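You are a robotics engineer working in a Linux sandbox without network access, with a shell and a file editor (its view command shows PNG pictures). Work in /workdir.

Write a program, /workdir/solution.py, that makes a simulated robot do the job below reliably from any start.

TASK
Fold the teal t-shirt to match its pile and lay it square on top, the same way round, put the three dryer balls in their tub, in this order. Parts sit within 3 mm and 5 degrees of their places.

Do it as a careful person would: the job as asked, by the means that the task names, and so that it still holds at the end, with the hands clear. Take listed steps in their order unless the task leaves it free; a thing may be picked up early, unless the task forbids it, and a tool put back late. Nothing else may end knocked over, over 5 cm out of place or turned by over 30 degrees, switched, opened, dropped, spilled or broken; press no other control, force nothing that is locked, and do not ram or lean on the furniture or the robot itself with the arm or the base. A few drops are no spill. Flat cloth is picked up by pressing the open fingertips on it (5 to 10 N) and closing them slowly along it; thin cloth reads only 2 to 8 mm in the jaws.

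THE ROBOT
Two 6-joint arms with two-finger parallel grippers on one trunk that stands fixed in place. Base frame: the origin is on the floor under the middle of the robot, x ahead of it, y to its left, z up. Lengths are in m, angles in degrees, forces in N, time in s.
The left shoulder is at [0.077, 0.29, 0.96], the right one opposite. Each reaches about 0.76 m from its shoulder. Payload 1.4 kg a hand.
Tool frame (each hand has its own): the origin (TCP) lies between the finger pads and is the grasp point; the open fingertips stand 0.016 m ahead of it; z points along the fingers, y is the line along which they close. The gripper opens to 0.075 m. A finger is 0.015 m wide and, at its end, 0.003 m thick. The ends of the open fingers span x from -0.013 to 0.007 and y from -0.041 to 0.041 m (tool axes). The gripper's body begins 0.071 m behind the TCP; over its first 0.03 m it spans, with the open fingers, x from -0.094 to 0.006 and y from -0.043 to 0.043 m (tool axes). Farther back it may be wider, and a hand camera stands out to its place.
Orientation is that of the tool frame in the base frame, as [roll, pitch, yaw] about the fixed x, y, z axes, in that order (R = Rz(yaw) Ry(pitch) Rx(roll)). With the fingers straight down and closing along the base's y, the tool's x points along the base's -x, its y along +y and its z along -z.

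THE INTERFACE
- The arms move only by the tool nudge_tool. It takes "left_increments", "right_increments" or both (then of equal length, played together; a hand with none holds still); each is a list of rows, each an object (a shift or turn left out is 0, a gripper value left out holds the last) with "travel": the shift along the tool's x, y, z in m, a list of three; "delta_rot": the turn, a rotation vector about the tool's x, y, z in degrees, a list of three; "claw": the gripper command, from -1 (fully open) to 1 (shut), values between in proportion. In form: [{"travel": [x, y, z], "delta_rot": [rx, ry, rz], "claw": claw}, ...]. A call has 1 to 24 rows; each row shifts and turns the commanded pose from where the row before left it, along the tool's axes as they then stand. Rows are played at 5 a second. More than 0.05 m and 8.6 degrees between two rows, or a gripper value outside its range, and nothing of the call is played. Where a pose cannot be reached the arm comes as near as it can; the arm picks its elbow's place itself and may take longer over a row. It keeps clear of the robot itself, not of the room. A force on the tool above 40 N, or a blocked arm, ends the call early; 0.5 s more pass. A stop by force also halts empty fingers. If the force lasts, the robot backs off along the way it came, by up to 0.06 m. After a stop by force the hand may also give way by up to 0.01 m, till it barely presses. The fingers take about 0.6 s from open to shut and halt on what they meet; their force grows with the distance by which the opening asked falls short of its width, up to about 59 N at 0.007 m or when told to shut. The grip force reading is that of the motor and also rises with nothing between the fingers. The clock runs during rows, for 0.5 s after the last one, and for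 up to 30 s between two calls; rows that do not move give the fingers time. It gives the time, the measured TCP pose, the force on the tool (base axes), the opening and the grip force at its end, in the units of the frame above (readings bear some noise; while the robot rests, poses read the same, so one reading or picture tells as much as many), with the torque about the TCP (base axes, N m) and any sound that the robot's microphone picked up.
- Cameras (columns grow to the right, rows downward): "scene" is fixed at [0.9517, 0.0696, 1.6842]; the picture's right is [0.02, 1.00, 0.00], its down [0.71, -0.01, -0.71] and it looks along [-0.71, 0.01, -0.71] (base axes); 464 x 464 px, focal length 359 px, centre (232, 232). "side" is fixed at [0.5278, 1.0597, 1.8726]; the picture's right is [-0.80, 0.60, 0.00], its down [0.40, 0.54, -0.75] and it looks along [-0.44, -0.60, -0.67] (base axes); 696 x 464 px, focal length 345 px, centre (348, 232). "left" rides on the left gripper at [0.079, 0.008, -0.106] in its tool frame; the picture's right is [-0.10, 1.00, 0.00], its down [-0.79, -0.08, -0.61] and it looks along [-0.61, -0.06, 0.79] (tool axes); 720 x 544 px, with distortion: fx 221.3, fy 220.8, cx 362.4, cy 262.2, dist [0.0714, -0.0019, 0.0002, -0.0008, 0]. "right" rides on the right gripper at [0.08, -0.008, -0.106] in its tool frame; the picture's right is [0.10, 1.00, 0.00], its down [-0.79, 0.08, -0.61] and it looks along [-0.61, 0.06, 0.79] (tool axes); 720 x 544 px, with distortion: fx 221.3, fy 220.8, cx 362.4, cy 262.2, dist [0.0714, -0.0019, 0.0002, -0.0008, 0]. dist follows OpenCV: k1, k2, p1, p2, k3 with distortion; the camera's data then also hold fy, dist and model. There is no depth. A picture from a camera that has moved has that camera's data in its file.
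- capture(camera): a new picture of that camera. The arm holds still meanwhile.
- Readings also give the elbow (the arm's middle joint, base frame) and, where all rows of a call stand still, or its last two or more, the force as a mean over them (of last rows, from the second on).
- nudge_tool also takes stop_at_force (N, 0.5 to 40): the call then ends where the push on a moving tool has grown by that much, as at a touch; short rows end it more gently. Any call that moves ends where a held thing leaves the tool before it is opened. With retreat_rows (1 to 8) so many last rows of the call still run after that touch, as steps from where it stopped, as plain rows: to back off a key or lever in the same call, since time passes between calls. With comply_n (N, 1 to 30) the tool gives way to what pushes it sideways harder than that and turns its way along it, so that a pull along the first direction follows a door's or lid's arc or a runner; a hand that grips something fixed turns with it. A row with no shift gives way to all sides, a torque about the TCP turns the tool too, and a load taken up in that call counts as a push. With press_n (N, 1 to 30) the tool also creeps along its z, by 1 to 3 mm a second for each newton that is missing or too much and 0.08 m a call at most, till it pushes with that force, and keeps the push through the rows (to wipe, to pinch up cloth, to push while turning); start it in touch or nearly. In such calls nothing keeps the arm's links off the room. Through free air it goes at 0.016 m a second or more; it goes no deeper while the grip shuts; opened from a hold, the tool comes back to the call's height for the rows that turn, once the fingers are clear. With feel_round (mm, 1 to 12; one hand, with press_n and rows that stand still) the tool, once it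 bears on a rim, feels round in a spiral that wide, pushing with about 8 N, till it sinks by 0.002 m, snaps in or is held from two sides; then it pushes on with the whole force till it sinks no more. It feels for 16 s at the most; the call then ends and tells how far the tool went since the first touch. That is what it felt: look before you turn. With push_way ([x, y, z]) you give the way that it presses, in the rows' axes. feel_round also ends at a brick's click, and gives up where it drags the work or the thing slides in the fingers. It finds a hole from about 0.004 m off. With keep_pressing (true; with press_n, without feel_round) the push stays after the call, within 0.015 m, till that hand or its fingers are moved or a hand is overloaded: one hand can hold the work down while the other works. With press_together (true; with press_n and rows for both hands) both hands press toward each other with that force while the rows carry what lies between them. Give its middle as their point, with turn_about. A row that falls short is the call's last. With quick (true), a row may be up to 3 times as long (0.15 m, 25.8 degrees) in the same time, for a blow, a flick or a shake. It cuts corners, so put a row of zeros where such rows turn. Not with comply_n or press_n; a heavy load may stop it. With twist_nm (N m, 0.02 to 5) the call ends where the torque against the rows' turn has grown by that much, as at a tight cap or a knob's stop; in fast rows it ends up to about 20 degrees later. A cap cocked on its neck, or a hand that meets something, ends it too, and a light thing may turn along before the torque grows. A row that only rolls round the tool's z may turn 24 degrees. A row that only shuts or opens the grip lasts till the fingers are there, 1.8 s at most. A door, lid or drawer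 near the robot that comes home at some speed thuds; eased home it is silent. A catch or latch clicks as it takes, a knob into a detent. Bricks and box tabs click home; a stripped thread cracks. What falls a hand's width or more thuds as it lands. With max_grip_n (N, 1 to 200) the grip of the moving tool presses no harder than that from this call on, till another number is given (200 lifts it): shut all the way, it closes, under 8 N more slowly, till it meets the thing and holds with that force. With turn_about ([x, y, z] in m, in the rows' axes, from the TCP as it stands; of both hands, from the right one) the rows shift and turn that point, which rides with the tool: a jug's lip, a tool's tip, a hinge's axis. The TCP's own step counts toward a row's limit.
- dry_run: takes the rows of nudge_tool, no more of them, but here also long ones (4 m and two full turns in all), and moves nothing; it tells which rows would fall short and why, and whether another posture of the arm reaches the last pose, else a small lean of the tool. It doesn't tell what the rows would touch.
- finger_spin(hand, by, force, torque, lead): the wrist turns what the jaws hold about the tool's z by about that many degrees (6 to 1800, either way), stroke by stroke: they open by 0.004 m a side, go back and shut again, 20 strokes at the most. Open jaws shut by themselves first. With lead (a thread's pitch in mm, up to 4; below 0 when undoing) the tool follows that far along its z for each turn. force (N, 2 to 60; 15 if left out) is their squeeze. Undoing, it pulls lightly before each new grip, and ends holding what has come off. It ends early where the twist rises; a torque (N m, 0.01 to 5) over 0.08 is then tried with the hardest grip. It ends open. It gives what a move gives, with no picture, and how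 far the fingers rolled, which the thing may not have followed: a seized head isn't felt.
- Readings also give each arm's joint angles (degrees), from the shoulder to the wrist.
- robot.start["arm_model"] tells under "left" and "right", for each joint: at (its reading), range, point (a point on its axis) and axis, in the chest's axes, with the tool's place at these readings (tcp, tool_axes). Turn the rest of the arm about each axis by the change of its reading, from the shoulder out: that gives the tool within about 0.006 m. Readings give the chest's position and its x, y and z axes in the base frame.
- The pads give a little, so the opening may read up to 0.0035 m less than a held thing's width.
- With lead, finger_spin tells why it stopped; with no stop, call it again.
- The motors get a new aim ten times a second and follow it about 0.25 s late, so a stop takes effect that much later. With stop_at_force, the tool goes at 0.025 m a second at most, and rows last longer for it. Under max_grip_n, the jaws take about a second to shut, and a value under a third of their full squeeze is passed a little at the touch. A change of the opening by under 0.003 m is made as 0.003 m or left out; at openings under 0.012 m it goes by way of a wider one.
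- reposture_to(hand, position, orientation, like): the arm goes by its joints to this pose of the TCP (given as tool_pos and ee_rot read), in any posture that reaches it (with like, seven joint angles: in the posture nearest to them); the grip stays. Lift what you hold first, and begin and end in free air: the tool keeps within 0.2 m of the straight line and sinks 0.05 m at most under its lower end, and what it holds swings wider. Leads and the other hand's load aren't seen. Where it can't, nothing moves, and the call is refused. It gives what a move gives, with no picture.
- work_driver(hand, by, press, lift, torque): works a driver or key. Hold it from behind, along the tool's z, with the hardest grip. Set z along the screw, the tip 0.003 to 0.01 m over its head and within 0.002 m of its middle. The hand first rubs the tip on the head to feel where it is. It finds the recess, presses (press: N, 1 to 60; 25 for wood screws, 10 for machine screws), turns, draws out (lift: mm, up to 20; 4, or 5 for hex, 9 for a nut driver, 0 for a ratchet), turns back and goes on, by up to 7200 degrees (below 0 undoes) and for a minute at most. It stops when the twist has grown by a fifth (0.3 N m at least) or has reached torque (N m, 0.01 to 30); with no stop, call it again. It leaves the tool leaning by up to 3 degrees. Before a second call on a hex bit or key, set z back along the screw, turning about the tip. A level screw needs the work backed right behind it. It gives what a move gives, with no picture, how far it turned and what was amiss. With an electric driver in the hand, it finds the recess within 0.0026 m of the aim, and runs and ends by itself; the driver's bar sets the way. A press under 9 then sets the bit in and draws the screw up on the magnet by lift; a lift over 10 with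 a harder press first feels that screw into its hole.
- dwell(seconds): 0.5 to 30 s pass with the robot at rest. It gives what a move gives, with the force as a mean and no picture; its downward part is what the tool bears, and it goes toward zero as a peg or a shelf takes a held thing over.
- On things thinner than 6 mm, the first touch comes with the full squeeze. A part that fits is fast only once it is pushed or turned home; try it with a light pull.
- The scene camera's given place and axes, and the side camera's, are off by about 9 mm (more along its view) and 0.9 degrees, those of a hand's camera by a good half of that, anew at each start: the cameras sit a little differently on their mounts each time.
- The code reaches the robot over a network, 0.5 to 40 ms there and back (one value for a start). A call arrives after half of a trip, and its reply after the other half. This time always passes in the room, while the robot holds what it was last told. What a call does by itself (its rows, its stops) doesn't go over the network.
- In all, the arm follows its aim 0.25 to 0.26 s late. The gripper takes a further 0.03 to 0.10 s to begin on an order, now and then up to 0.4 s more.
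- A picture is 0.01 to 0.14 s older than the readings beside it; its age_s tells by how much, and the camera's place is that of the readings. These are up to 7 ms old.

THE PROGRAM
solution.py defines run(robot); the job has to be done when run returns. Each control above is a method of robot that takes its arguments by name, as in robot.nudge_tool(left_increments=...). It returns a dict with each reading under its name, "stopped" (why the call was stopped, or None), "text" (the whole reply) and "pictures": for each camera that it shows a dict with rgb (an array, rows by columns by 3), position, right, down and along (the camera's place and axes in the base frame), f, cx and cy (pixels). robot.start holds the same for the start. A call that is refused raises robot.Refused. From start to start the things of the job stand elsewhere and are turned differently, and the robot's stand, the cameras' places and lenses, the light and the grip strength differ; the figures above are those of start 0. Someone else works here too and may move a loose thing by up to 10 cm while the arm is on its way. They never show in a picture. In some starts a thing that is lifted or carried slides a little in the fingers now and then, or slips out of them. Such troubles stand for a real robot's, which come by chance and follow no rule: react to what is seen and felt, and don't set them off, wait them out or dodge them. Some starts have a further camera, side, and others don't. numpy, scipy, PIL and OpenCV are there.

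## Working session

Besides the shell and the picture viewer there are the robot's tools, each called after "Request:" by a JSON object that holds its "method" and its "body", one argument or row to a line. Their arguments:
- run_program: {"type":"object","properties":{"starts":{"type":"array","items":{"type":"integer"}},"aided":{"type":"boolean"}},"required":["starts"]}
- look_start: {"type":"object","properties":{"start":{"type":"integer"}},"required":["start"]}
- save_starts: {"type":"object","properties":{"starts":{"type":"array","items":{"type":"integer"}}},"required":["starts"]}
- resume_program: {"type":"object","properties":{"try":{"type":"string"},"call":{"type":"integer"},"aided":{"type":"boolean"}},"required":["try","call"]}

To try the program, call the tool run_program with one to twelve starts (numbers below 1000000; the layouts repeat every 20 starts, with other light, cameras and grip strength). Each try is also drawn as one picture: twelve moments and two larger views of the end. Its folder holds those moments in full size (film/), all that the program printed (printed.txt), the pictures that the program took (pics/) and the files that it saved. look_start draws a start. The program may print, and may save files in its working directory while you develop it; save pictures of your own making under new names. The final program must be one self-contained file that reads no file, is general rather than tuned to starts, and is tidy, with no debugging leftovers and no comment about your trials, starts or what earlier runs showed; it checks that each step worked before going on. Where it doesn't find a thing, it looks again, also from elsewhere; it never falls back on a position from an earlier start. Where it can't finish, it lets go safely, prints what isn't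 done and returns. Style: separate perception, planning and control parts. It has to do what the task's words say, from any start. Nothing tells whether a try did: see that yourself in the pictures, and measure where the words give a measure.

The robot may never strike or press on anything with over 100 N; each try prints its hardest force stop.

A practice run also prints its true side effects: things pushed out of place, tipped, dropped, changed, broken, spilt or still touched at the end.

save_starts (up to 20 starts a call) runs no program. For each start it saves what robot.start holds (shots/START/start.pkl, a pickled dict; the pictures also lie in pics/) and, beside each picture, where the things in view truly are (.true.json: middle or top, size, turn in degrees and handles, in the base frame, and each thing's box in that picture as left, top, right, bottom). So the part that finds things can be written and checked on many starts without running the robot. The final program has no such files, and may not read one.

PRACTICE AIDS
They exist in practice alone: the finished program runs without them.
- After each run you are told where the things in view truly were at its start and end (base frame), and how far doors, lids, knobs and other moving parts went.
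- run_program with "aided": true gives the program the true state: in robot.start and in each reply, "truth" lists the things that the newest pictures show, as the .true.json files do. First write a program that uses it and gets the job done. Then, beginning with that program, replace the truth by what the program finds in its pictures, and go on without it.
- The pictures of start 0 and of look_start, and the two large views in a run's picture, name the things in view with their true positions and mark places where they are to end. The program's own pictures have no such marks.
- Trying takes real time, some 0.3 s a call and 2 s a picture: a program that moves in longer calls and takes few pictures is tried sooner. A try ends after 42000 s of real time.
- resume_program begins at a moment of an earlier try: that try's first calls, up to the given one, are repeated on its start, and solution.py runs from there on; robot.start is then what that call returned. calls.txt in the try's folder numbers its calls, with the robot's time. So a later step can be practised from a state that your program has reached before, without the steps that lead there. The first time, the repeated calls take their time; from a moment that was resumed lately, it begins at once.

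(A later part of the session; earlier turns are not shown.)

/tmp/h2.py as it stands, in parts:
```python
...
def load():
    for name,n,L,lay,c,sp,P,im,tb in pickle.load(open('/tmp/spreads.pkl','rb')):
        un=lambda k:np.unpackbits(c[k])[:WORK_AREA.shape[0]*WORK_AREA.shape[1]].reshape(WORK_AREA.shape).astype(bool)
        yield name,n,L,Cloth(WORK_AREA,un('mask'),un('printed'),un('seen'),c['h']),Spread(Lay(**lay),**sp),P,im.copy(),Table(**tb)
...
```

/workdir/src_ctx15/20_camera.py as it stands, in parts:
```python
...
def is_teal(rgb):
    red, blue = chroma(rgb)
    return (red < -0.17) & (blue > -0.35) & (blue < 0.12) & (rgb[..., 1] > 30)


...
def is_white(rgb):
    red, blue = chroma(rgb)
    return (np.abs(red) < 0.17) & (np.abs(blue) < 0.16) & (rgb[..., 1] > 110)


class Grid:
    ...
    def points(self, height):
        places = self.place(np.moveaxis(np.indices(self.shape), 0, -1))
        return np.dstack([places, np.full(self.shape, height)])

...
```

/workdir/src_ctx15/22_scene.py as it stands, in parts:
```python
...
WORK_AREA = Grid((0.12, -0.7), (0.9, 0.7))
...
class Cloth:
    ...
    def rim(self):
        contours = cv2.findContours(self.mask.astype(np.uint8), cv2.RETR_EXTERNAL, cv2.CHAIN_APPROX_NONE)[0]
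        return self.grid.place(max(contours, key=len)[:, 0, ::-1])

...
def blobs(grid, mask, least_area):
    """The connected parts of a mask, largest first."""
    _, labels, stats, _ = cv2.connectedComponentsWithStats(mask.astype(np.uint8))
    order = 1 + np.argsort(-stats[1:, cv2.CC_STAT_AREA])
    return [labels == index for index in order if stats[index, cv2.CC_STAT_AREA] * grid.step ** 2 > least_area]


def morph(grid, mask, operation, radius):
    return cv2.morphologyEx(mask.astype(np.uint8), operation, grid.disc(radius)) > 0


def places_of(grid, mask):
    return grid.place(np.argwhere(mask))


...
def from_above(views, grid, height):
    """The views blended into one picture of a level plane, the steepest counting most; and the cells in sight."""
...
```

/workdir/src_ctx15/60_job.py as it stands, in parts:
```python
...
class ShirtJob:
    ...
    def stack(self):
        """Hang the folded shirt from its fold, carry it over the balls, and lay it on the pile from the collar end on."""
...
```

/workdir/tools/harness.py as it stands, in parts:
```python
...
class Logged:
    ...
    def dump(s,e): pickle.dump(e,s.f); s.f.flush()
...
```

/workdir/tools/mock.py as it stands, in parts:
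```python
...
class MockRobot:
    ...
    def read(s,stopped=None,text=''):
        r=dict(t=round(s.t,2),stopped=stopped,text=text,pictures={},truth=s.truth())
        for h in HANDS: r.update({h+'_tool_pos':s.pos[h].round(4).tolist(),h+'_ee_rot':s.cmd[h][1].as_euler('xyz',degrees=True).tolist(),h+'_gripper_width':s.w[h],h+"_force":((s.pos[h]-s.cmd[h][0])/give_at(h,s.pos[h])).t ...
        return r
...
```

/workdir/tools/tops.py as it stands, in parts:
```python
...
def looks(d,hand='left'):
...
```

View /workdir/view/a.png

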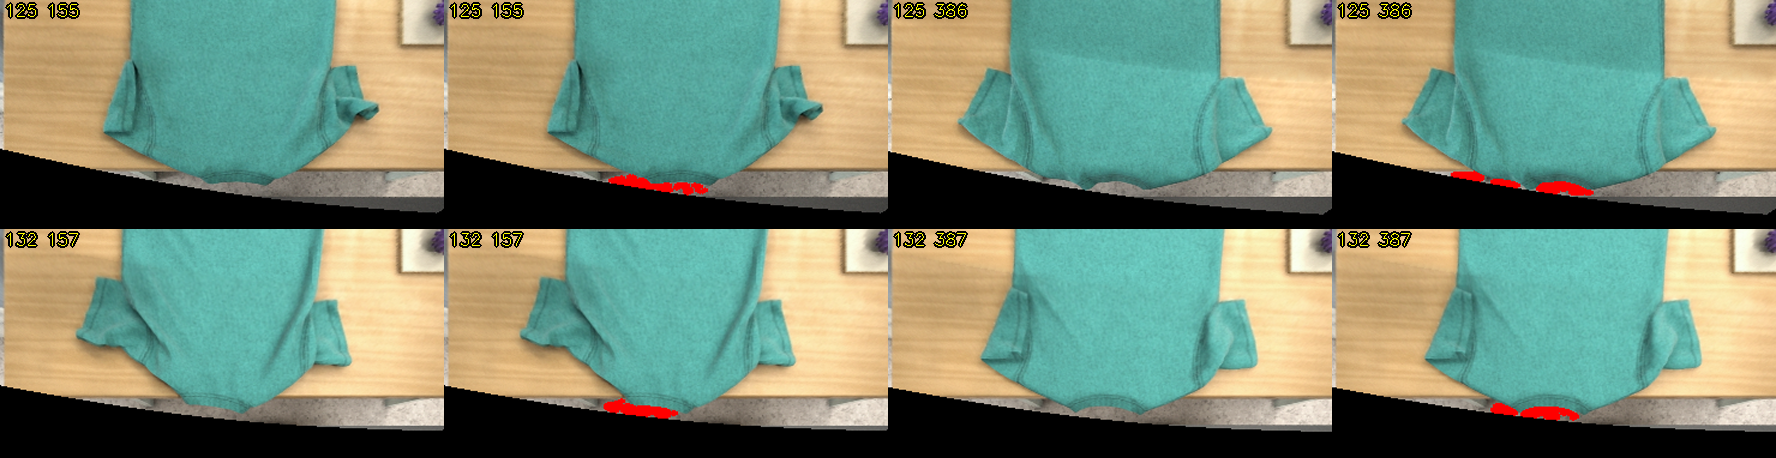

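```bash
cd /workdir; cat > /tmp/pr2.py <<'EOF'
import sys
part=int(sys.argv[1]); sys.argv=['x']
src=open('/workdir/tools/tops.py').read().split("if __name__")[0]; exec(src)
D=sorted(glob.glob('runs/02[123]_start*'))[part::2]
out=[]
for d in D:
    try: LK=looks(d)
    except Exception as e: print(d,e); continue
    for a,b,P in LK:
        grid=WORK_AREA; pts=grid.points(0); within=(pts[...,0]>0.22-0.045)&(pts[...,1]<0.6)
        rgb,seen=from_above([a,b],grid,0.744); seen&=within
        dyed = morph(grid, morph(grid, is_teal(rgb) & seen, cv2.MORPH_CLOSE, 0.002), cv2.MORPH_OPEN, 0.002)
        white = morph(grid, is_white(rgb) & seen, cv2.MORPH_OPEN, 0.004)
        for patch in blobs(grid, white, 0.00015):
            rim0 = morph(grid, patch, cv2.MORPH_DILATE, 0.008) & ~morph(grid, patch, cv2.MORPH_DILATE, 0.004); rim=rim0&seen
            if rim.any() and dyed[rim].mean() > 0.4 and patch.sum() * grid.step ** 2 < 0.012:
                m=places_of(grid,patch).mean(0)
                out.append((d[5:],b.n,b.stack[-5:-2],round(patch.sum()*0.04,1),m.round(3).tolist(),int(np.median(rgb[patch][:,1])),int(np.median(rgb[rim&dyed][:,1])),round(dyed[rim].mean(),2),round(seen[rim0].mean(),2)))
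pickle.dump(out,open('/tmp/pr%d.pkl'%part,'wb'))
EOF
(OMP_NUM_THREADS=1 timeout 400 python /tmp/pr2.py 0 & OMP_NUM_THREADS=1 timeout 400 python /tmp/pr2.py 1; wait); python - <<'EOF'
import pickle,numpy as np
O=pickle.load(open('/tmp/pr0.pkl','rb'))+pickle.load(open('/tmp/pr1.pkl','rb'))
F=[o for o in O if o[4][0]<0.225]; T=[o for o in O if o[4][0]>=0.225]
print(len(F),len(T))
for o in sorted(F,key=lambda o:-o[5]/o[6])[:14]: print('F',o,round(o[5]/o[6],2))
for o in sorted(T,key=lambda o:o[5]/o[6])[:14]: print('T',o,round(o[5]/o[6],2))
print(sorted({o[0] for o in F}))
EOF
```

```text
17 271
F ('023_start125', 386, ['look_at_shirt', 'sight_shirt', 'find'], np.float64(15.2), [0.187, 0.215], 134, 102, np.float64(0.87), np.float64(0.55)) 1.31
F ('023_start125', 386, ['look_at_shirt', 'sight_shirt', 'find'], np.float64(5.0), [0.196, 0.312], 150, 125, np.float64(0.8), np.float64(0.57)) 1.2
F ('023_start125', 386, ['look_at_shirt', 'sight_shirt', 'find'], np.float64(6.8), [0.208, 0.373], 161, 137, np.float64(0.41), np.float64(0.58)) 1.18
F ('021_start110', 179, ['look_at_shirt', 'sight_shirt', 'find'], np.float64(7.4), [0.195, 0.219], 129, 111, np.float64(0.84), np.float64(0.55)) 1.16
F ('021_start104', 201, ['look_at_shirt', 'sight_shirt', 'find'], np.float64(2.3), [0.187, 0.185], 119, 104, np.float64(0.42), np.float64(0.81)) 1.14
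F ('023_start125', 155, ['look_at_shirt', 'sight_shirt', 'find'], np.float64(23.5), [0.193, 0.245], 128, 112, np.float64(0.66), np.float64(0.56)) 1.14
F ('023_start132', 387, ['look_at_shirt', 'sight_shirt', 'find'], np.float64(6.5), [0.2, 0.315], 132, 130, np.float64(0.6), np.float64(0.59)) 1.02
F ('021_start104', 159, ['look_at_shirt', 'sight_shirt', 'find'], np.float64(12.8), [0.189, 0.281], 123, 124, np.float64(0.52), np.float64(0.72)) 0.99
F ('023_start130', 176, ['look_at_shirt', 'sight_shirt', 'find'], np.float64(2.7), [0.194, 0.237], 122, 129, np.float64(0.59), np.float64(0.62)) 0.95
F ('021_start111', 178, ['look_at_shirt', 'sight_shirt', 'find'], np.float64(3.9), [0.192, 0.241], 120, 127, np.float64(0.4), np.float64(0.99)) 0.94
F ('022_start123', 179, ['look_at_shirt', 'sight_shirt', 'find'], np.float64(18.7), [0.19, 0.274], 122, 130, np.float64(0.46), np.float64(0.77)) 0.94
F ('023_start132', 387, ['look_at_shirt', 'sight_shirt', 'find'], np.float64(15.8), [0.194, 0.239], 128, 137, np.float64(0.77), np.float64(0.59)) 0.93
F ('023_start124', 183, ['look_at_shirt', 'sight_shirt', 'find'], np.float64(2.8), [0.195, 0.23], 117, 127, np.float64(0.42), np.float64(1.0)) 0.92
F ('021_start110', 156, ['look_at_shirt', 'sight_shirt', 'find'], np.float64(3.9), [0.201, 0.29], 124, 137, np.float64(0.7), np.float64(0.59)) 0.91
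T ('021_start106', 156, ['look_at_shirt', 'sight_shirt', 'find'], np.float64(22.2), [0.358, -0.417], 255, 218, np.float64(0.98), np.float64(0.55)) 1.17
T ('021_start106', 88, ['look_at_shirt', 'sight_shirt', 'find'], np.float64(21.1), [0.359, -0.422], 255, 216, np.float64(0.99), np.float64(0.54)) 1.18
T ('021_start109', 123, ['look_at_shirt', 'sight_shirt', 'find'], np.float64(15.5), [0.335, -0.439], 254, 212, np.float64(0.97), np.float64(0.56)) 1.2
T ('021_start109', 224, ['look_at_shirt', 'sight_shirt', 'find'], np.float64(16.7), [0.334, -0.439], 254, 211, np.float64(0.97), np.float64(0.55)) 1.2
T ('023_start126', 316, ['open_up', 'sight_shirt', 'find'], np.float64(28.0), [0.354, -0.419], 254, 209, np.float64(0.96), np.float64(0.55)) 1.22
T ('021_start111', 241, ['look_at_shirt', 'sight_shirt', 'find'], np.float64(48.6), [0.364, -0.429], 255, 208, np.float64(0.8), np.float64(0.65)) 1.23
T ('021_start109', 263, ['look_at_shirt', 'sight_shirt', 'find'], np.float64(24.0), [0.329, -0.437], 254, 207, np.float64(0.98), np.float64(0.56)) 1.23
T ('021_start111', 140, ['look_at_shirt', 'sight_shirt', 'find'], np.float64(46.8), [0.364, -0.425], 254, 207, np.float64(0.81), np.float64(0.65)) 1.23
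T ('021_start109', 212, ['look_at_shirt', 'sight_shirt', 'find'], np.float64(10.2), [0.344, -0.45], 254, 206, np.float64(0.94), np.float64(0.59)) 1.23
T ('021_start109', 180, ['look_at_shirt', 'sight_shirt', 'find'], np.float64(2.7), [0.313, -0.41], 245, 198, np.float64(0.77), np.float64(0.6)) 1.24
T ('021_start111', 24, ['open_up', 'sight_shirt', 'find'], np.float64(45.3), [0.364, -0.426], 255, 206, np.float64(0.83), np.float64(0.64)) 1.24
T ('021_start109', 23, ['open_up', 'sight_shirt', 'find'], np.float64(1.8), [0.313, -0.407], 243, 196, np.float64(0.84), np.float64(0.6)) 1.24
T ('021_start106', 255, ['look_at_shirt', 'sight_shirt', 'find'], np.float64(31.5), [0.355, -0.422], 255, 205, np.float64(0.94), np.float64(0.56)) 1.24
T ('021_start105', 219, ['look_at_shirt', 'sight_shirt', 'find'], np.float64(1.6), [0.343, -0.43], 255, 205, np.float64(0.76), np.float64(0.6)) 1.24
['021_start104', '021_start110', '021_start111', '022_start123', '023_start124', '023_start125', '023_start130', '023_start132']
```

```bash
cd /workdir; python tools/stacks.py 023 2>&1 | tail -20; python tools/final.py 023 2>&1 | tail -20
```

```text
124 [] top 0.817 open 0.29 mid [-7  4] corners [[-99, 117], [-118, -89], [137, 85], [120, -111]] N [103 -28] H [[116, 19], [120, -58]] hands [[-97, 75], [-94, -73]] [0.809, 0.8] over  [1.0, 2.0, 16.0, 13.0
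126 [] top 0.824 open 0.27 mid [-8 -7] corners [[-110, 91], [-112, -96], [122, 77], [110, -95]] N [108  12] H [[107, 4], [101, -16]] hands [[-105, 69], [-98, -79]] [0.804, 0.8] over  [1.0, 17.0, 9.0, -1.0
127 [] top 0.819 open 0.29 mid [-10   6] corners [[-117, 99], [-108, -95], [121, 85], [121, -109]] N [102  36] H [[98, 17], [120, -73]] hands [[-103, 83], [-91, -93]] [0.808, 0.803] over  [0.0, 3.0, 9.0, 14.0
129 [] top 0.824 open 0.27 mid [-15   1] corners [[-126, 81], [-109, -94], [105, 122], [137, -67]] N [93 25] H [[103, 55], [129, -37]] hands [[-99, 78], [-93, -82]] [0.796, 0.799] over  [4.0, -4.0, 17.0, 16.0
130 [] top 0.838 open 0.24 mid [-16  -2] corners [[-125, 90], [-117, -96], [65, 115], [96, -78]] N [96 13] H [[88, -5], [87, -36]] hands [[-101, 84], [-99, -81]] [0.799, 0.802] over  [2.0, 1.0, 15.0, 7.0
131 [] top 0.823 open 0.28 mid [-10   5] corners [[-116, 102], [-116, -90], [125, 92], [96, -115]] N [98 40] H [[127, 29], [103, -93]] hands [[-100, 76], [-96, -87]] [0.805, 0.801] over  [3.0, 8.0, 8.0, 21.0
133 [] top 0.827 open 0.26 mid [2 5] corners [[-108, 94], [-108, -77], [116, 94], [102, -91]] N [112  -1] H [[118, 44], [119, -18]] hands [[-98, 74], [-92, -78]] [0.804, 0.802] over  [1.0, -2.0, 24.0, 22.0
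134 [] top 0.824 open 0.25 mid [-8  0] corners [[-110, 92], [-113, -87], [71, 109], [116, -91]] N [97  1] H [[114, 33], [112, -19]] hands [[-96, 68], [-93, -70]] [0.805, 0.8] over  [1.0, 5.0, 7.0, 0.0
135 [] top 0.818 open 0.31 mid [-6 15] corners [[-103, 119], [-109, -87], [131, 108], [129, -98]] N [94 14] H [[119, 47], [126, -80]] hands [[-95, 93], [-93, -91]] [0.804, 0.8] over  [4.0, 2.0, 12.0, 38.0
```

View /workdir/view/a.png

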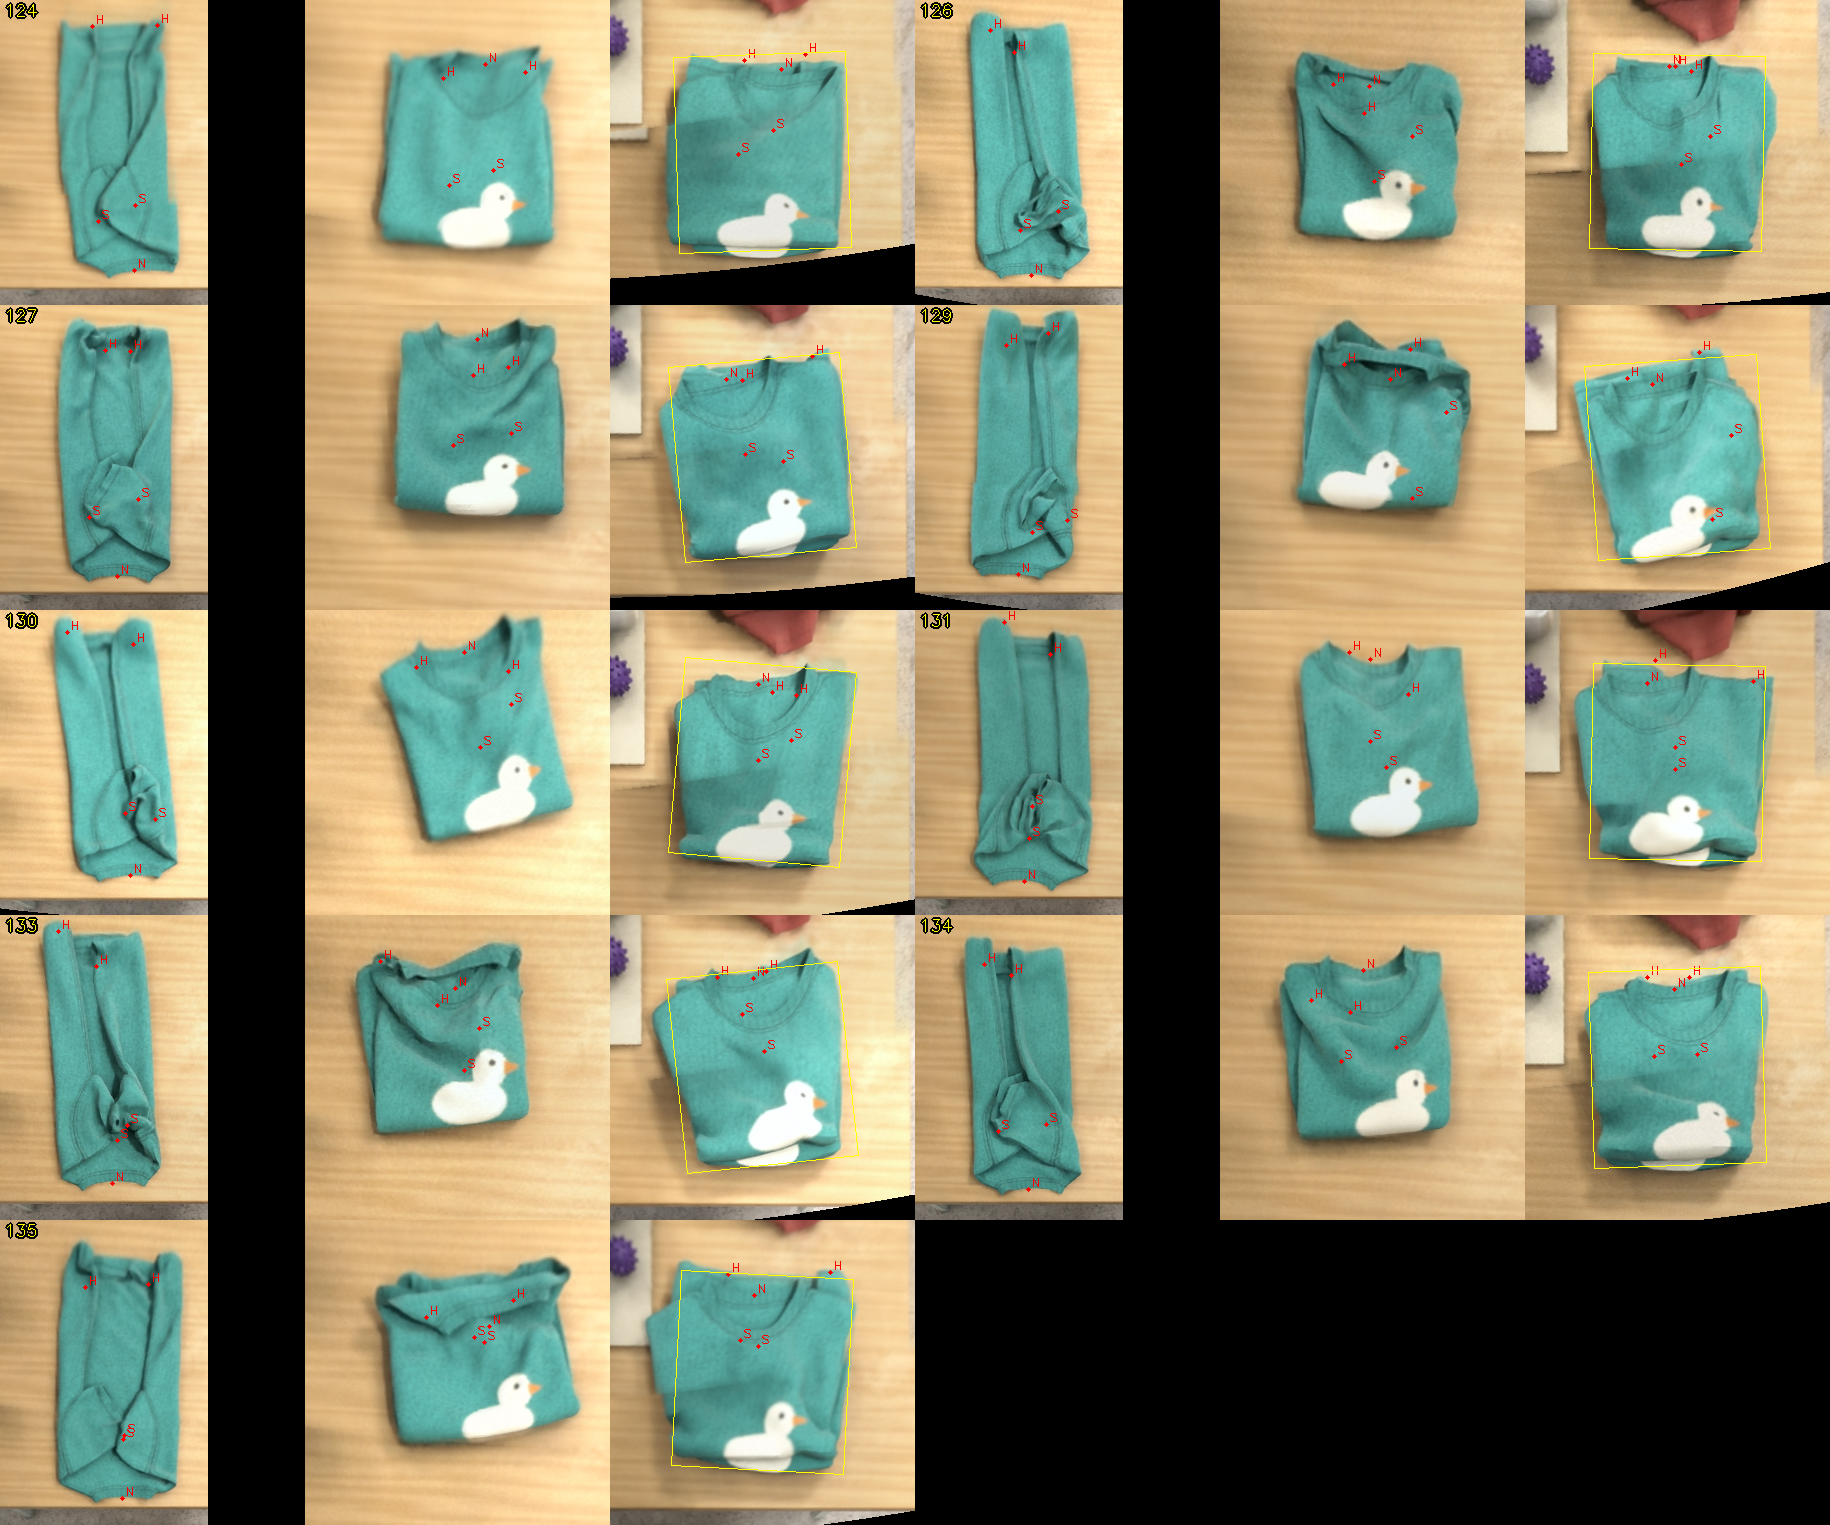

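```bash
cd /workdir; for n in 124 126 127 128 129 130 131 133 134 135; do echo "-- $n"; awk '/== fold_sides/{f=1} /== stack/{if(f)exit} f' runs/023_start$n/notes.txt | grep -E "^[0-9]+ t=[0-9]+   (--|fold edge|body)" | sed -E 's/^[0-9]+ t=[0-9]+ +//; s/body Box\([^)]*\) //' | awk '!s[$0]++' | tr '\n' ';' | cut -c1-520; echo; grep -E "pile Box|box Box|overhangs" runs/023_start$n/notes.txt | sed -E 's/^[0-9]+ t=[0-9]+ +//' | cut -c1-80 | tail -4 | tr '\n' ';'; echo; done
```

```text
-- 124
shoulders [0.221, 0.234] hems [0.171, 0.178];-- fold_sleeve [-1, 0.093];fold edge 0.114;shoulders [0.222, 0.104] hems [0.171, 0.168];-- fold_corner [-1, 0.166, 0.096];shoulders [0.222, 0.103] hems [0.155, 0.103];-- fold_whole_side [0.089, 0.081];shoulders [0.093, 0.103] hems [0.09, 0.097];shoulders [0.092, 0.102] hems [0.092, 0.097];shoulders [0.083, 0.099] hems [0.081, 0.1];

box Box([0.477, 0.187] hd -175.4 L 0.458 W 0.195) match 0.93 length 0.453;pile Box([0.364, -0.383] hd 1.7 L 0.224 W 0.197);box Box([0.475, 0.196] hd 0.0 L 0.237 W 0.206) match 0.94 length 0.240;overhangs [1.0, 2.0, 16.0, 13.0] [{'name': 'teal t-shirt', 'centre': [0.361, -0.;
-- 126
shoulders [0.211, 0.234] hems [0.173, 0.173];-- fold_sleeve [-1, 0.096];fold edge 0.117;shoulders [0.214, 0.093] hems [0.175, 0.109];-- fold_whole_side [0.104, 0.08];shoulders [0.107, 0.093] hems [0.077, 0.105];

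box Box([0.484, 0.197] hd -176.0 L 0.483 W 0.190) match 0.91 length 0.478;pile Box([0.405, -0.373] hd -0.0 L 0.229 W 0.200);box Box([0.475, 0.204] hd 0.0 L 0.216 W 0.198) match 0.93 length 0.218;overhangs [1.0, 17.0, 9.0, -1.0] [{'name': 'teal t-shirt', 'centre': [0.403, -0.;
-- 127
shoulders [0.248, 0.232] hems [0.168, 0.179];-- fold_sleeve [-1, 0.095];fold edge 0.121;shoulders [0.248, 0.09] hems [0.169, 0.161];-- fold_corner [-1, 0.162, 0.098];shoulders [0.248, 0.094] hems [0.171, 0.085];-- fold_whole_side [0.101, 0.102];shoulders [0.108, 0.085] hems [0.111, 0.085];shoulders [0.106, 0.087] hems [0.115, 0.083];

box Box([0.483, 0.187] hd -178.6 L 0.469 W 0.201) match 0.93 length 0.465;pile Box([0.383, -0.387] hd 6.5 L 0.228 W 0.200);box Box([0.517, 0.182] hd 1.0 L 0.232 W 0.207) match 0.94 length 0.236;overhangs [0.0, 3.0, 9.0, 14.0] [{'name': 'teal t-shirt', 'centre': [0.375, -0.3;
-- 128
shoulders [0.179, 0.188] hems [0.164, 0.178];-- fold_sleeve [-1, 0.095];fold edge 0.129;shoulders [0.18, 0.092] hems [0.162, 0.12];-- fold_whole_side [0.105, 0.068];shoulders [0.1, 0.096] hems [0.069, 0.116];shoulders [0.098, 0.096] hems [0.068, 0.118];

box Box([0.442, 0.218] hd -176.0 L 0.468 W 0.189) match 0.91 length 0.463;box Box([0.477, 0.217] hd -176.4 L 0.470 W 0.189) match 0.92 length 0.465;box Box([0.477, 0.217] hd -176.4 L 0.470 W 0.189) match 0.92 length 0.465;pile Box([0.372, -0.381] hd -0.1 L 0.223 W 0.200);
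-- 129
shoulders [0.209, 0.241] hems [0.176, 0.178];-- fold_sleeve [-1, 0.095];fold edge 0.14;shoulders [0.211, 0.068] hems [0.177, 0.069];-- fold_whole_side [0.113, 0.102];shoulders [0.117, 0.07] hems [0.1, 0.069];shoulders [0.105, 0.08] hems [0.103, 0.069];

box Box([0.498, 0.196] hd 177.0 L 0.489 W 0.184) match 0.94 length 0.484;pile Box([0.378, -0.386] hd 3.5 L 0.224 W 0.201);box Box([0.52, 0.194] hd -5.0 L 0.213 W 0.201) match 0.92 length 0.221;overhangs [4.0, -4.0, 17.0, 16.0] [{'name': 'teal t-shirt', 'centre': [0.364, -0;
-- 130
shoulders [0.199, 0.231] hems [0.169, 0.178];-- fold_sleeve [-1, 0.095];fold edge 0.137;shoulders [0.199, 0.078] hems [0.168, 0.097];-- fold_whole_side [0.113, 0.09];shoulders [0.109, 0.078] hems [0.084, 0.098];shoulders [0.106, 0.08] hems [0.087, 0.098];

box Box([0.498, 0.188] hd -173.8 L 0.479 W 0.185) match 0.94 length 0.471;pile Box([0.407, -0.38] hd -6.7 L 0.224 W 0.201);box Box([0.51, 0.183] hd 14.0 L 0.239 W 0.193) match 0.94 length 0.242;overhangs [2.0, 1.0, 15.0, 7.0] [{'name': 'teal t-shirt', 'centre': [0.397, -0.3;
-- 131
shoulders [0.224, 0.203] hems [0.171, 0.177];-- fold_sleeve [-1, 0.096];fold edge 0.147;shoulders [0.227, 0.073] hems [0.17, 0.087];-- fold_whole_side [0.114, 0.102];shoulders [0.127, 0.077] hems [0.113, 0.081];shoulders [0.125, 0.079] hems [0.113, 0.079];

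box Box([0.488, 0.183] hd -178.9 L 0.485 W 0.202) match 0.90 length 0.477;pile Box([0.424, -0.382] hd -0.5 L 0.227 W 0.203);box Box([0.498, 0.19] hd 4.0 L 0.229 W 0.205) match 0.94 length 0.234;overhangs [3.0, 8.0, 8.0, 21.0] [{'name': 'teal t-shirt', 'centre': [0.417, -0.3;
-- 133
shoulders [0.213, 0.213] hems [0.176, 0.177];-- fold_sleeve [-1, 0.095];fold edge 0.133;shoulders [0.215, 0.085] hems [0.175, 0.107];-- fold_whole_side [0.111, 0.081];shoulders [0.094, 0.086] hems [0.082, 0.1];shoulders [0.092, 0.089] hems [0.083, 0.1];

box Box([0.497, 0.214] hd -175.6 L 0.484 W 0.184) match 0.93 length 0.476;pile Box([0.385, -0.383] hd 5.6 L 0.226 W 0.201);box Box([0.507, 0.226] hd 7.0 L 0.216 W 0.200) match 0.94 length 0.218;overhangs [1.0, -2.0, 24.0, 22.0] [{'name': 'teal t-shirt', 'centre': [0.386, -0;
-- 134
shoulders [0.234, 0.218] hems [0.17, 0.18];-- fold_sleeve [-1, 0.095];fold edge 0.125;shoulders [0.234, 0.096] hems [0.172, 0.114];-- fold_whole_side [0.099, 0.073];shoulders [0.088, 0.096] hems [0.07, 0.112];shoulders [0.087, 0.096] hems [0.072, 0.112];

box Box([0.477, 0.207] hd -176.3 L 0.467 W 0.185) match 0.92 length 0.460;pile Box([0.401, -0.37] hd 1.2 L 0.224 W 0.201);box Box([0.499, 0.216] hd 6.0 L 0.220 W 0.202) match 0.95 length 0.222;overhangs [1.0, 5.0, 7.0, 0.0] [{'name': 'teal t-shirt', 'centre': [0.396, -0.37;
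-- 135
shoulders [0.21, 0.22] hems [0.172, 0.178];-- fold_sleeve [-1, 0.099];fold edge 0.119;shoulders [0.21, 0.106] hems [0.17, 0.144];-- fold_corner [-1, 0.162, 0.102];shoulders [0.214, 0.11] hems [0.166, 0.092];-- fold_whole_side [0.093, 0.103];shoulders [0.114, 0.106] hems [0.118, 0.094];shoulders [0.116, 0.104] hems [0.124, 0.094];

box Box([0.469, 0.181] hd 178.9 L 0.459 W 0.221) match 0.94 length 0.450;pile Box([0.386, -0.37] hd -3.1 L 0.227 W 0.207);box Box([0.496, 0.183] hd 8.0 L 0.203 W 0.226) match 0.94 length 0.207;overhangs [4.0, 2.0, 12.0, 38.0] [{'name': 'teal t-shirt', 'centre': [0.38, -0.3;
```

```bash
cd /workdir; python - <<'EOF'
import re,glob,ast,numpy as np
for d in sorted(glob.glob('runs/023_start*')+glob.glob('runs/022_start*')):
    L=open(d+'/notes.txt').read().split('\n'); st=None; k=0
    for i,l in enumerate(L):
        if '== open_up' in l: k+=1
        if "held {'left'" in l and "'right'" not in l and i+1<len(L) and 'carried' in L[i+1] and '1.34' in L[i+1]:
            P0=np.array(ast.literal_eval(l[l.index('([['):])[0]); m=L[i+1]; 
            nx=[x for x in L[i+2:i+8] if '([[' in x][0]; P1=np.array(ast.literal_eval(nx[nx.rindex('([['):])[0])
            h=np.array(ast.literal_eval(l[l.index('['):l.index(']')+1]))*1000; g=np.linalg.norm(P0[:,:2]-h,axis=1).argmin(); t=P1[:,1].argmin()
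            if k>1 or P1[t,0]<300: print(d[5:],k,'held','HHSSN'[g],h,'tip','HHSSN'[t],'from',P0[t],'to',P1[t],'R' if 'right' in nx else 'again')
EOF
python tools/tops.py view/a.png 6 0.8 fold_across,stack,spread_out,measure runs/023_start128 runs/023_start126 runs/023_start129
```

```text
022_start113 1 held H [389. 115.] tip S from [384 525 741] to [249  60 741] R
022_start117 1 held S [424.  43.] tip H from [329 188 749] to [260  48 749] R
022_start119 1 held H [365.  17.] tip S from [386 527 760] to [282  21 741] R
023_start126 2 held N [358. 194.] tip H from [370  72 742] to [394  26 745] again
023_start126 2 held H [409.  31.] tip S from [325 415 741] to [234  36 759] R
023_start128 2 held S [421.  54.] tip H from [530 274 755] to [309   7 744] again
023_start128 2 held H [321.   7.] tip S from [389 525 760] to [347  23 741] R
023_start128 3 held H [340.  59.] tip S from [629 510 750] to [313  13 759] R
023_start131 2 held H [321.  49.] tip S from [633 488 750] to [308  43 743] R
023_start131 3 held S [325. 195.] tip H from [400  56 741] to [391  21 745] again
023_start131 3 held H [392.  37.] tip S from [402 410 744] to [209  47 751] againTraceback (most recent call last):
  File "<stdin>", line 8, in <module>
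IndexError: list index out of range
```

View /workdir/view/a.png

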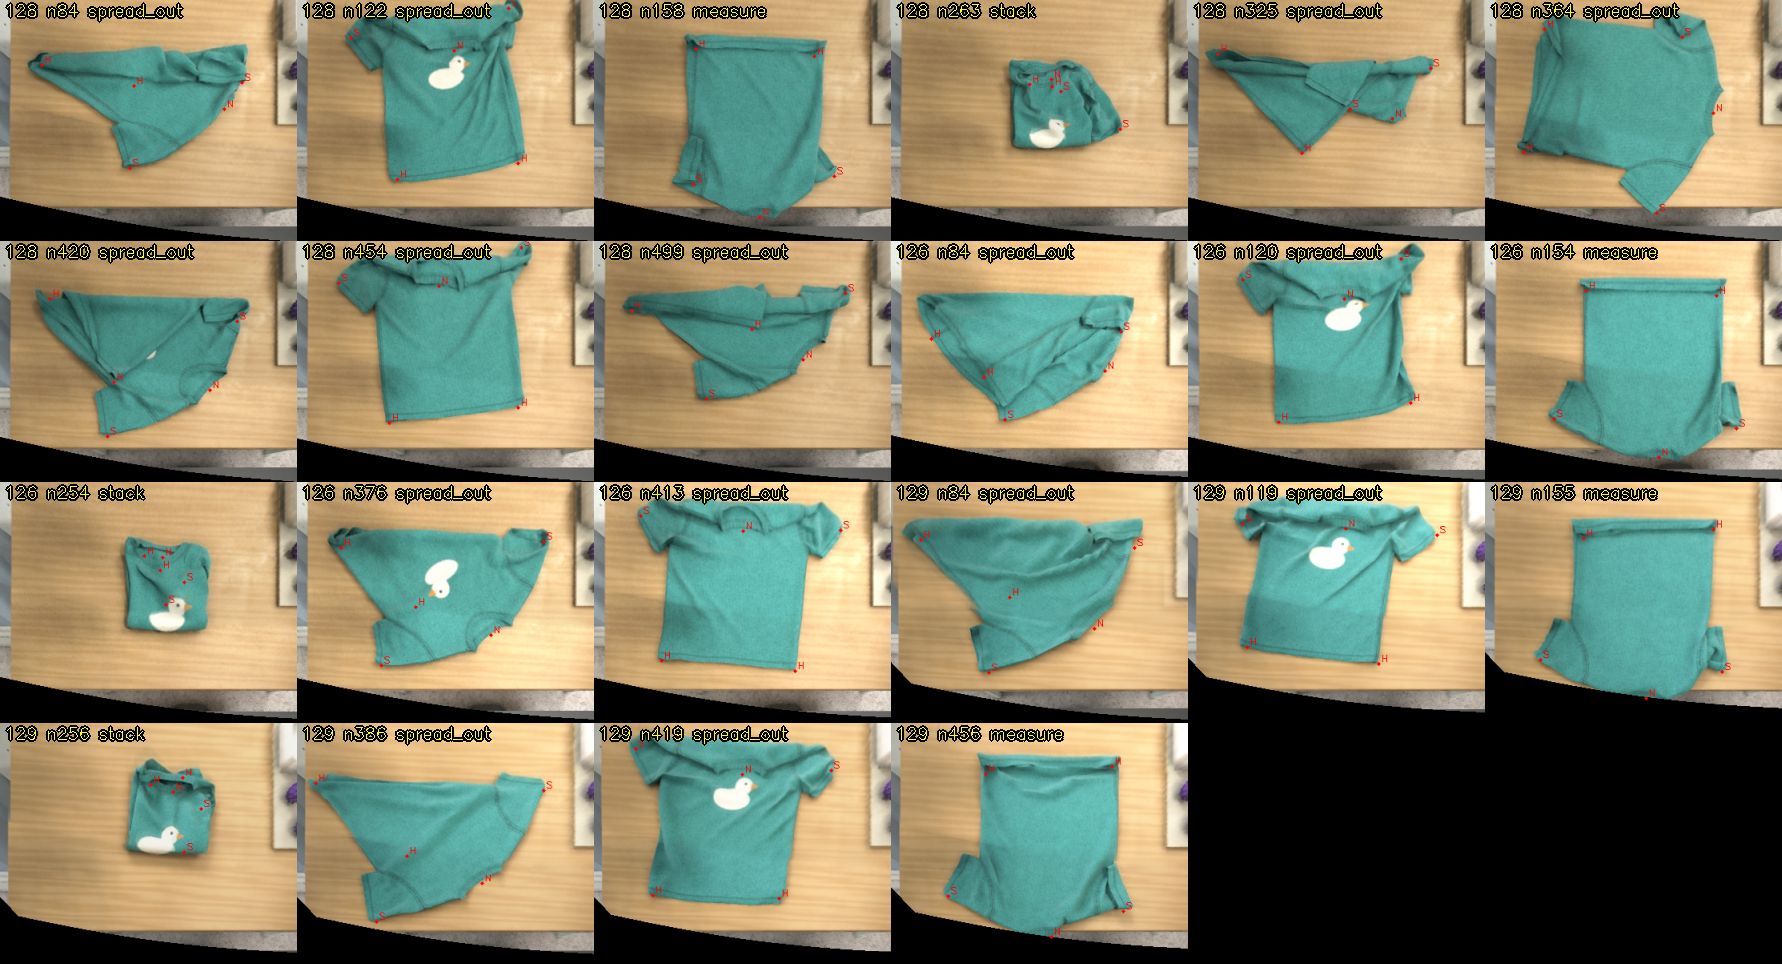

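```bash
cd /workdir; python - <<'EOF'
import re,glob,ast,numpy as np
R=[];Q=[]
for d in sorted(glob.glob('runs/02[0-3]_start*')):
    L=open(d+'/notes.txt').read().split('\n')
    for i,l in enumerate(L):
        if '-- fold_sleeve [-1' in l:
            line=float(re.findall(r'([\d.]+)\]',l)[0]); e=None; b0=[x for x in L[:i] if '  body ' in x][-1]
            s0=ast.literal_eval(re.search(r'shoulders (\[.*?\])',b0).group(1).replace('nan','None'))
            for m in L[i+1:i+14]:
                if 'fold edge' in m: e=m.split()[-1]
                if '  body ' in m:
                    s=ast.literal_eval(re.search(r'shoulders (\[.*?\])',m).group(1).replace('nan','None'))
                    if e and e!='None' and s[1]: R.append((d[5:],line,float(e),s[1],s0[1]))
                    break
        if '-- fold_whole_side' in l:
            aim=ast.literal_eval(l[l.index('['):]); b0=[x for x in L[:i] if '  body ' in x][-1]
            s0=ast.literal_eval(re.search(r'shoulders (\[.*?\])',b0).group(1).replace('nan','None'))
            for m in L[i+1:i+20]:
                if '  body ' in m:
                    s=ast.literal_eval(re.search(r'shoulders (\[.*?\])',m).group(1).replace('nan','None')); h=ast.literal_eval(re.search(r'hems (\[.*?\])',m).group(1))
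                    if s[0] and s[1] and s0[0]: Q.append((d[5:],aim[0],s[0],s0[0],s0[1],s[1],aim[1],h[0]))
                    break
for r in R: print(r,'err %.0f implied %.0f'%((r[3]-r[1])*1000,(r[3]+r[2]-r[1])*1000))
A=np.array([r[1:] for r in R]); 
for g in (0,0.25,0.5,0.75,1): 
    e=A[:,2]-A[:,0]+(1-g)*(A[:,1]-A[:,0]-0.03); print(g,'mean %.1f sd %.1f'%(e.mean()*1000,e.std()*1000),np.sort((e*1000).round()).astype(int).tolist())
for q in Q: print(q,'err %.0f'%((q[2]+q[5]-q[1]-q[4])*1000))
B=np.array([q[1:] for q in Q]); e=B[:,1]+B[:,4]-B[:,0]-B[:,3]; print(e.mean(),e.std(),np.corrcoef(e,B[:,2])[0,1],np.corrcoef(e,B[:,0])[0,1],np.corrcoef(e,B[:,6]-B[:,5])[0,1],(B[:,6]-B[:,5]).mean())
EOF
```

```text
('020_start81', 0.097, 0.126, 0.098, 0.212) err 1 implied 127
('020_start82', 0.11, 0.142, 0.115, 0.213) err 5 implied 147
('020_start83', 0.098, 0.14, 0.095, 0.213) err -3 implied 137
('020_start84', 0.096, 0.117, 0.11, 0.206) err 14 implied 131
('020_start86', 0.098, 0.124, 0.101, 0.223) err 3 implied 127
('020_start87', 0.098, 0.132, 0.102, 0.216) err 4 implied 136
('020_start88', 0.112, 0.139, 0.117, 0.205) err 5 implied 144
('020_start89', 0.098, 0.146, 0.072, 0.215) err -26 implied 120
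('020_start90', 0.097, 0.123, 0.098, 0.21) err 1 implied 124
('020_start91', 0.111, 0.149, 0.109, 0.212) err -2 implied 147
('021_start101', 0.096, 0.119, 0.111, 0.199) err 15 implied 134
('021_start103', 0.098, 0.131, 0.098, 0.219) err 0 implied 131
('021_start104', 0.096, 0.142, 0.098, 0.22) err 2 implied 144
('021_start105', 0.097, 0.129, 0.094, 0.228) err -3 implied 126
('021_start106', 0.098, 0.124, 0.097, 0.229) err -1 implied 123
('021_start107', 0.097, 0.132, 0.091, 0.241) err -6 implied 126
('021_start109', 0.098, 0.142, 0.083, 0.226) err -15 implied 127
('021_start110', 0.097, 0.143, 0.085, 0.206) err -12 implied 131
('021_start111', 0.099, 0.133, 0.099, 0.223) err 0 implied 133
('022_start117', 0.094, 0.122, 0.1, 0.205) err 6 implied 128
('022_start119', 0.095, 0.114, 0.1, 0.228) err 5 implied 119
('022_start120', 0.097, 0.128, 0.092, 0.22) err -5 implied 123
('022_start121', 0.094, 0.113, 0.098, 0.235) err 4 implied 117
('022_start122', 0.098, 0.129, 0.092, 0.195) err -6 implied 123
('022_start123', 0.095, 0.115, 0.107, 0.203) err 12 implied 127
('023_start124', 0.093, 0.114, 0.104, 0.234) err 11 implied 125
('023_start126', 0.096, 0.117, 0.093, 0.234) err -3 implied 114
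('023_start127', 0.095, 0.121, 0.09, 0.232) err -5 implied 116
('023_start128', 0.095, 0.129, 0.092, 0.188) err -3 implied 126
('023_start129', 0.095, 0.14, 0.068, 0.241) err -27 implied 113
('023_start130', 0.095, 0.137, 0.078, 0.231) err -17 implied 120
('023_start131', 0.096, 0.147, 0.073, 0.203) err -23 implied 124
('023_start133', 0.095, 0.133, 0.085, 0.213) err -10 implied 123
('023_start134', 0.095, 0.125, 0.096, 0.218) err 1 implied 126
('023_start135', 0.099, 0.119, 0.106, 0.22) err 7 implied 126
0 mean -0.1 sd 6.2 [-12, -12, -9, -8, -7, -6, -5, -5, -5, -4, -3, -3, -2, -2, -1, -1, -1, -1, 0, 1, 1, 2, 2, 2, 3, 4, 4, 4, 5, 6, 7, 8, 8, 9, 18]
0.25 mean -0.6 sd 6.3 [-16, -13, -10, -8, -8, -7, -5, -5, -4, -4, -4, -4, -3, -2, -2, -2, -1, 0, 0, 0, 0, 1, 2, 3, 3, 4, 4, 5, 5, 6, 6, 7, 7, 10, 14]
0.5 mean -1.1 sd 7.1 [-19, -17, -13, -11, -8, -8, -7, -6, -6, -5, -4, -4, -3, -2, -1, -1, -1, 0, 1, 1, 1, 2, 2, 2, 2, 3, 4, 5, 6, 6, 6, 7, 10, 10, 11]
0.75 mean -1.5 sd 8.5 [-23, -22, -18, -14, -12, -8, -8, -6, -6, -5, -5, -5, -3, -2, -2, 0, 0, 0, 1, 1, 1, 1, 1, 2, 2, 4, 4, 5, 6, 6, 6, 9, 9, 12, 13]
1 mean -2.0 sd 10.1 [-27, -26, -23, -17, -15, -12, -10, -6, -6, -5, -5, -3, -3, -3, -3, -2, -1, 0, 0, 1, 1, 1, 2, 3, 4, 4, 5, 5, 5, 6, 7, 11, 12, 14, 15]
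('020_start81', 0.095, 0.092, 0.196, 0.098, 0.1, 0.075, 0.076) err -1
('020_start82', 0.1, 0.09, 0.212, 0.212, 0.213, 0.077, 0.068) err -9
('020_start83', 0.102, 0.089, 0.234, 0.095, 0.099, 0.076, 0.072) err -9
('020_start84', 0.083, 0.092, 0.21, 0.108, 0.098, 0.088, 0.108) err -1
('020_start87', 0.095, 0.092, 0.229, 0.102, 0.102, 0.075, 0.069) err -3
('020_start88', 0.098, 0.083, 0.217, 0.199, 0.205, 0.075, 0.075) err -9
('020_start89', 0.113, 0.096, 0.225, 0.072, 0.076, 0.068, 0.08) err -13
('020_start91', 0.099, 0.087, 0.237, 0.197, 0.212, 0.076, 0.076) err 3
('021_start101', 0.082, 0.079, 0.237, 0.111, 0.113, 0.066, 0.063) err -1
('021_start103', 0.098, 0.089, 0.196, 0.098, 0.101, 0.066, 0.07) err -6
('021_start104', 0.097, 0.1, 0.202, 0.096, 0.094, 0.117, 0.113) err 1
('021_start105', 0.1, 0.091, 0.222, 0.094, 0.094, 0.066, 0.064) err -9
('021_start106', 0.098, 0.084, 0.212, 0.097, 0.099, 0.073, 0.078) err -12
('021_start107', 0.103, 0.093, 0.228, 0.091, 0.092, 0.075, 0.075) err -9
('021_start109', 0.113, 0.112, 0.226, 0.083, 0.084, 0.098, 0.091) err 0
('021_start110', 0.11, 0.098, 0.226, 0.085, 0.086, 0.099, 0.084) err -11
('021_start111', 0.099, 0.103, 0.238, 0.099, 0.101, 0.087, 0.091) err 6
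('022_start117', 0.095, 0.094, 0.231, 0.1, 0.105, 0.078, 0.097) err 4
('022_start119', 0.094, 0.096, 0.213, 0.102, 0.1, 0.102, 0.102) err 0
('022_start120', 0.107, 0.106, 0.214, 0.092, 0.094, 0.075, 0.076) err 1
('022_start121', 0.095, 0.1, 0.234, 0.098, 0.098, 0.094, 0.099) err 5
('022_start122', 0.109, 0.108, 0.205, 0.092, 0.096, 0.075, 0.072) err 3
('022_start123', 0.084, 0.104, 0.204, 0.113, 0.11, 0.102, 0.114) err 17
('023_start124', 0.089, 0.093, 0.222, 0.103, 0.103, 0.081, 0.09) err 4
('023_start126', 0.104, 0.107, 0.214, 0.093, 0.093, 0.08, 0.077) err 3
('023_start127', 0.101, 0.108, 0.248, 0.094, 0.085, 0.102, 0.111) err -2
('023_start128', 0.105, 0.1, 0.18, 0.092, 0.096, 0.068, 0.069) err -1
('023_start129', 0.113, 0.117, 0.211, 0.068, 0.07, 0.102, 0.1) err 6
('023_start130', 0.113, 0.109, 0.199, 0.078, 0.078, 0.09, 0.084) err -4
('023_start131', 0.114, 0.127, 0.227, 0.073, 0.077, 0.102, 0.113) err 17
('023_start133', 0.111, 0.094, 0.215, 0.085, 0.086, 0.081, 0.082) err -16
('023_start134', 0.099, 0.088, 0.234, 0.096, 0.096, 0.073, 0.07) err -11
('023_start135', 0.093, 0.114, 0.214, 0.11, 0.106, 0.103, 0.118) err 17
-0.0012121212121212123 0.008278330880505193 -0.0491315638425892 -0.2349488204223566 0.43463475828338405 0.0018787878787878808
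```

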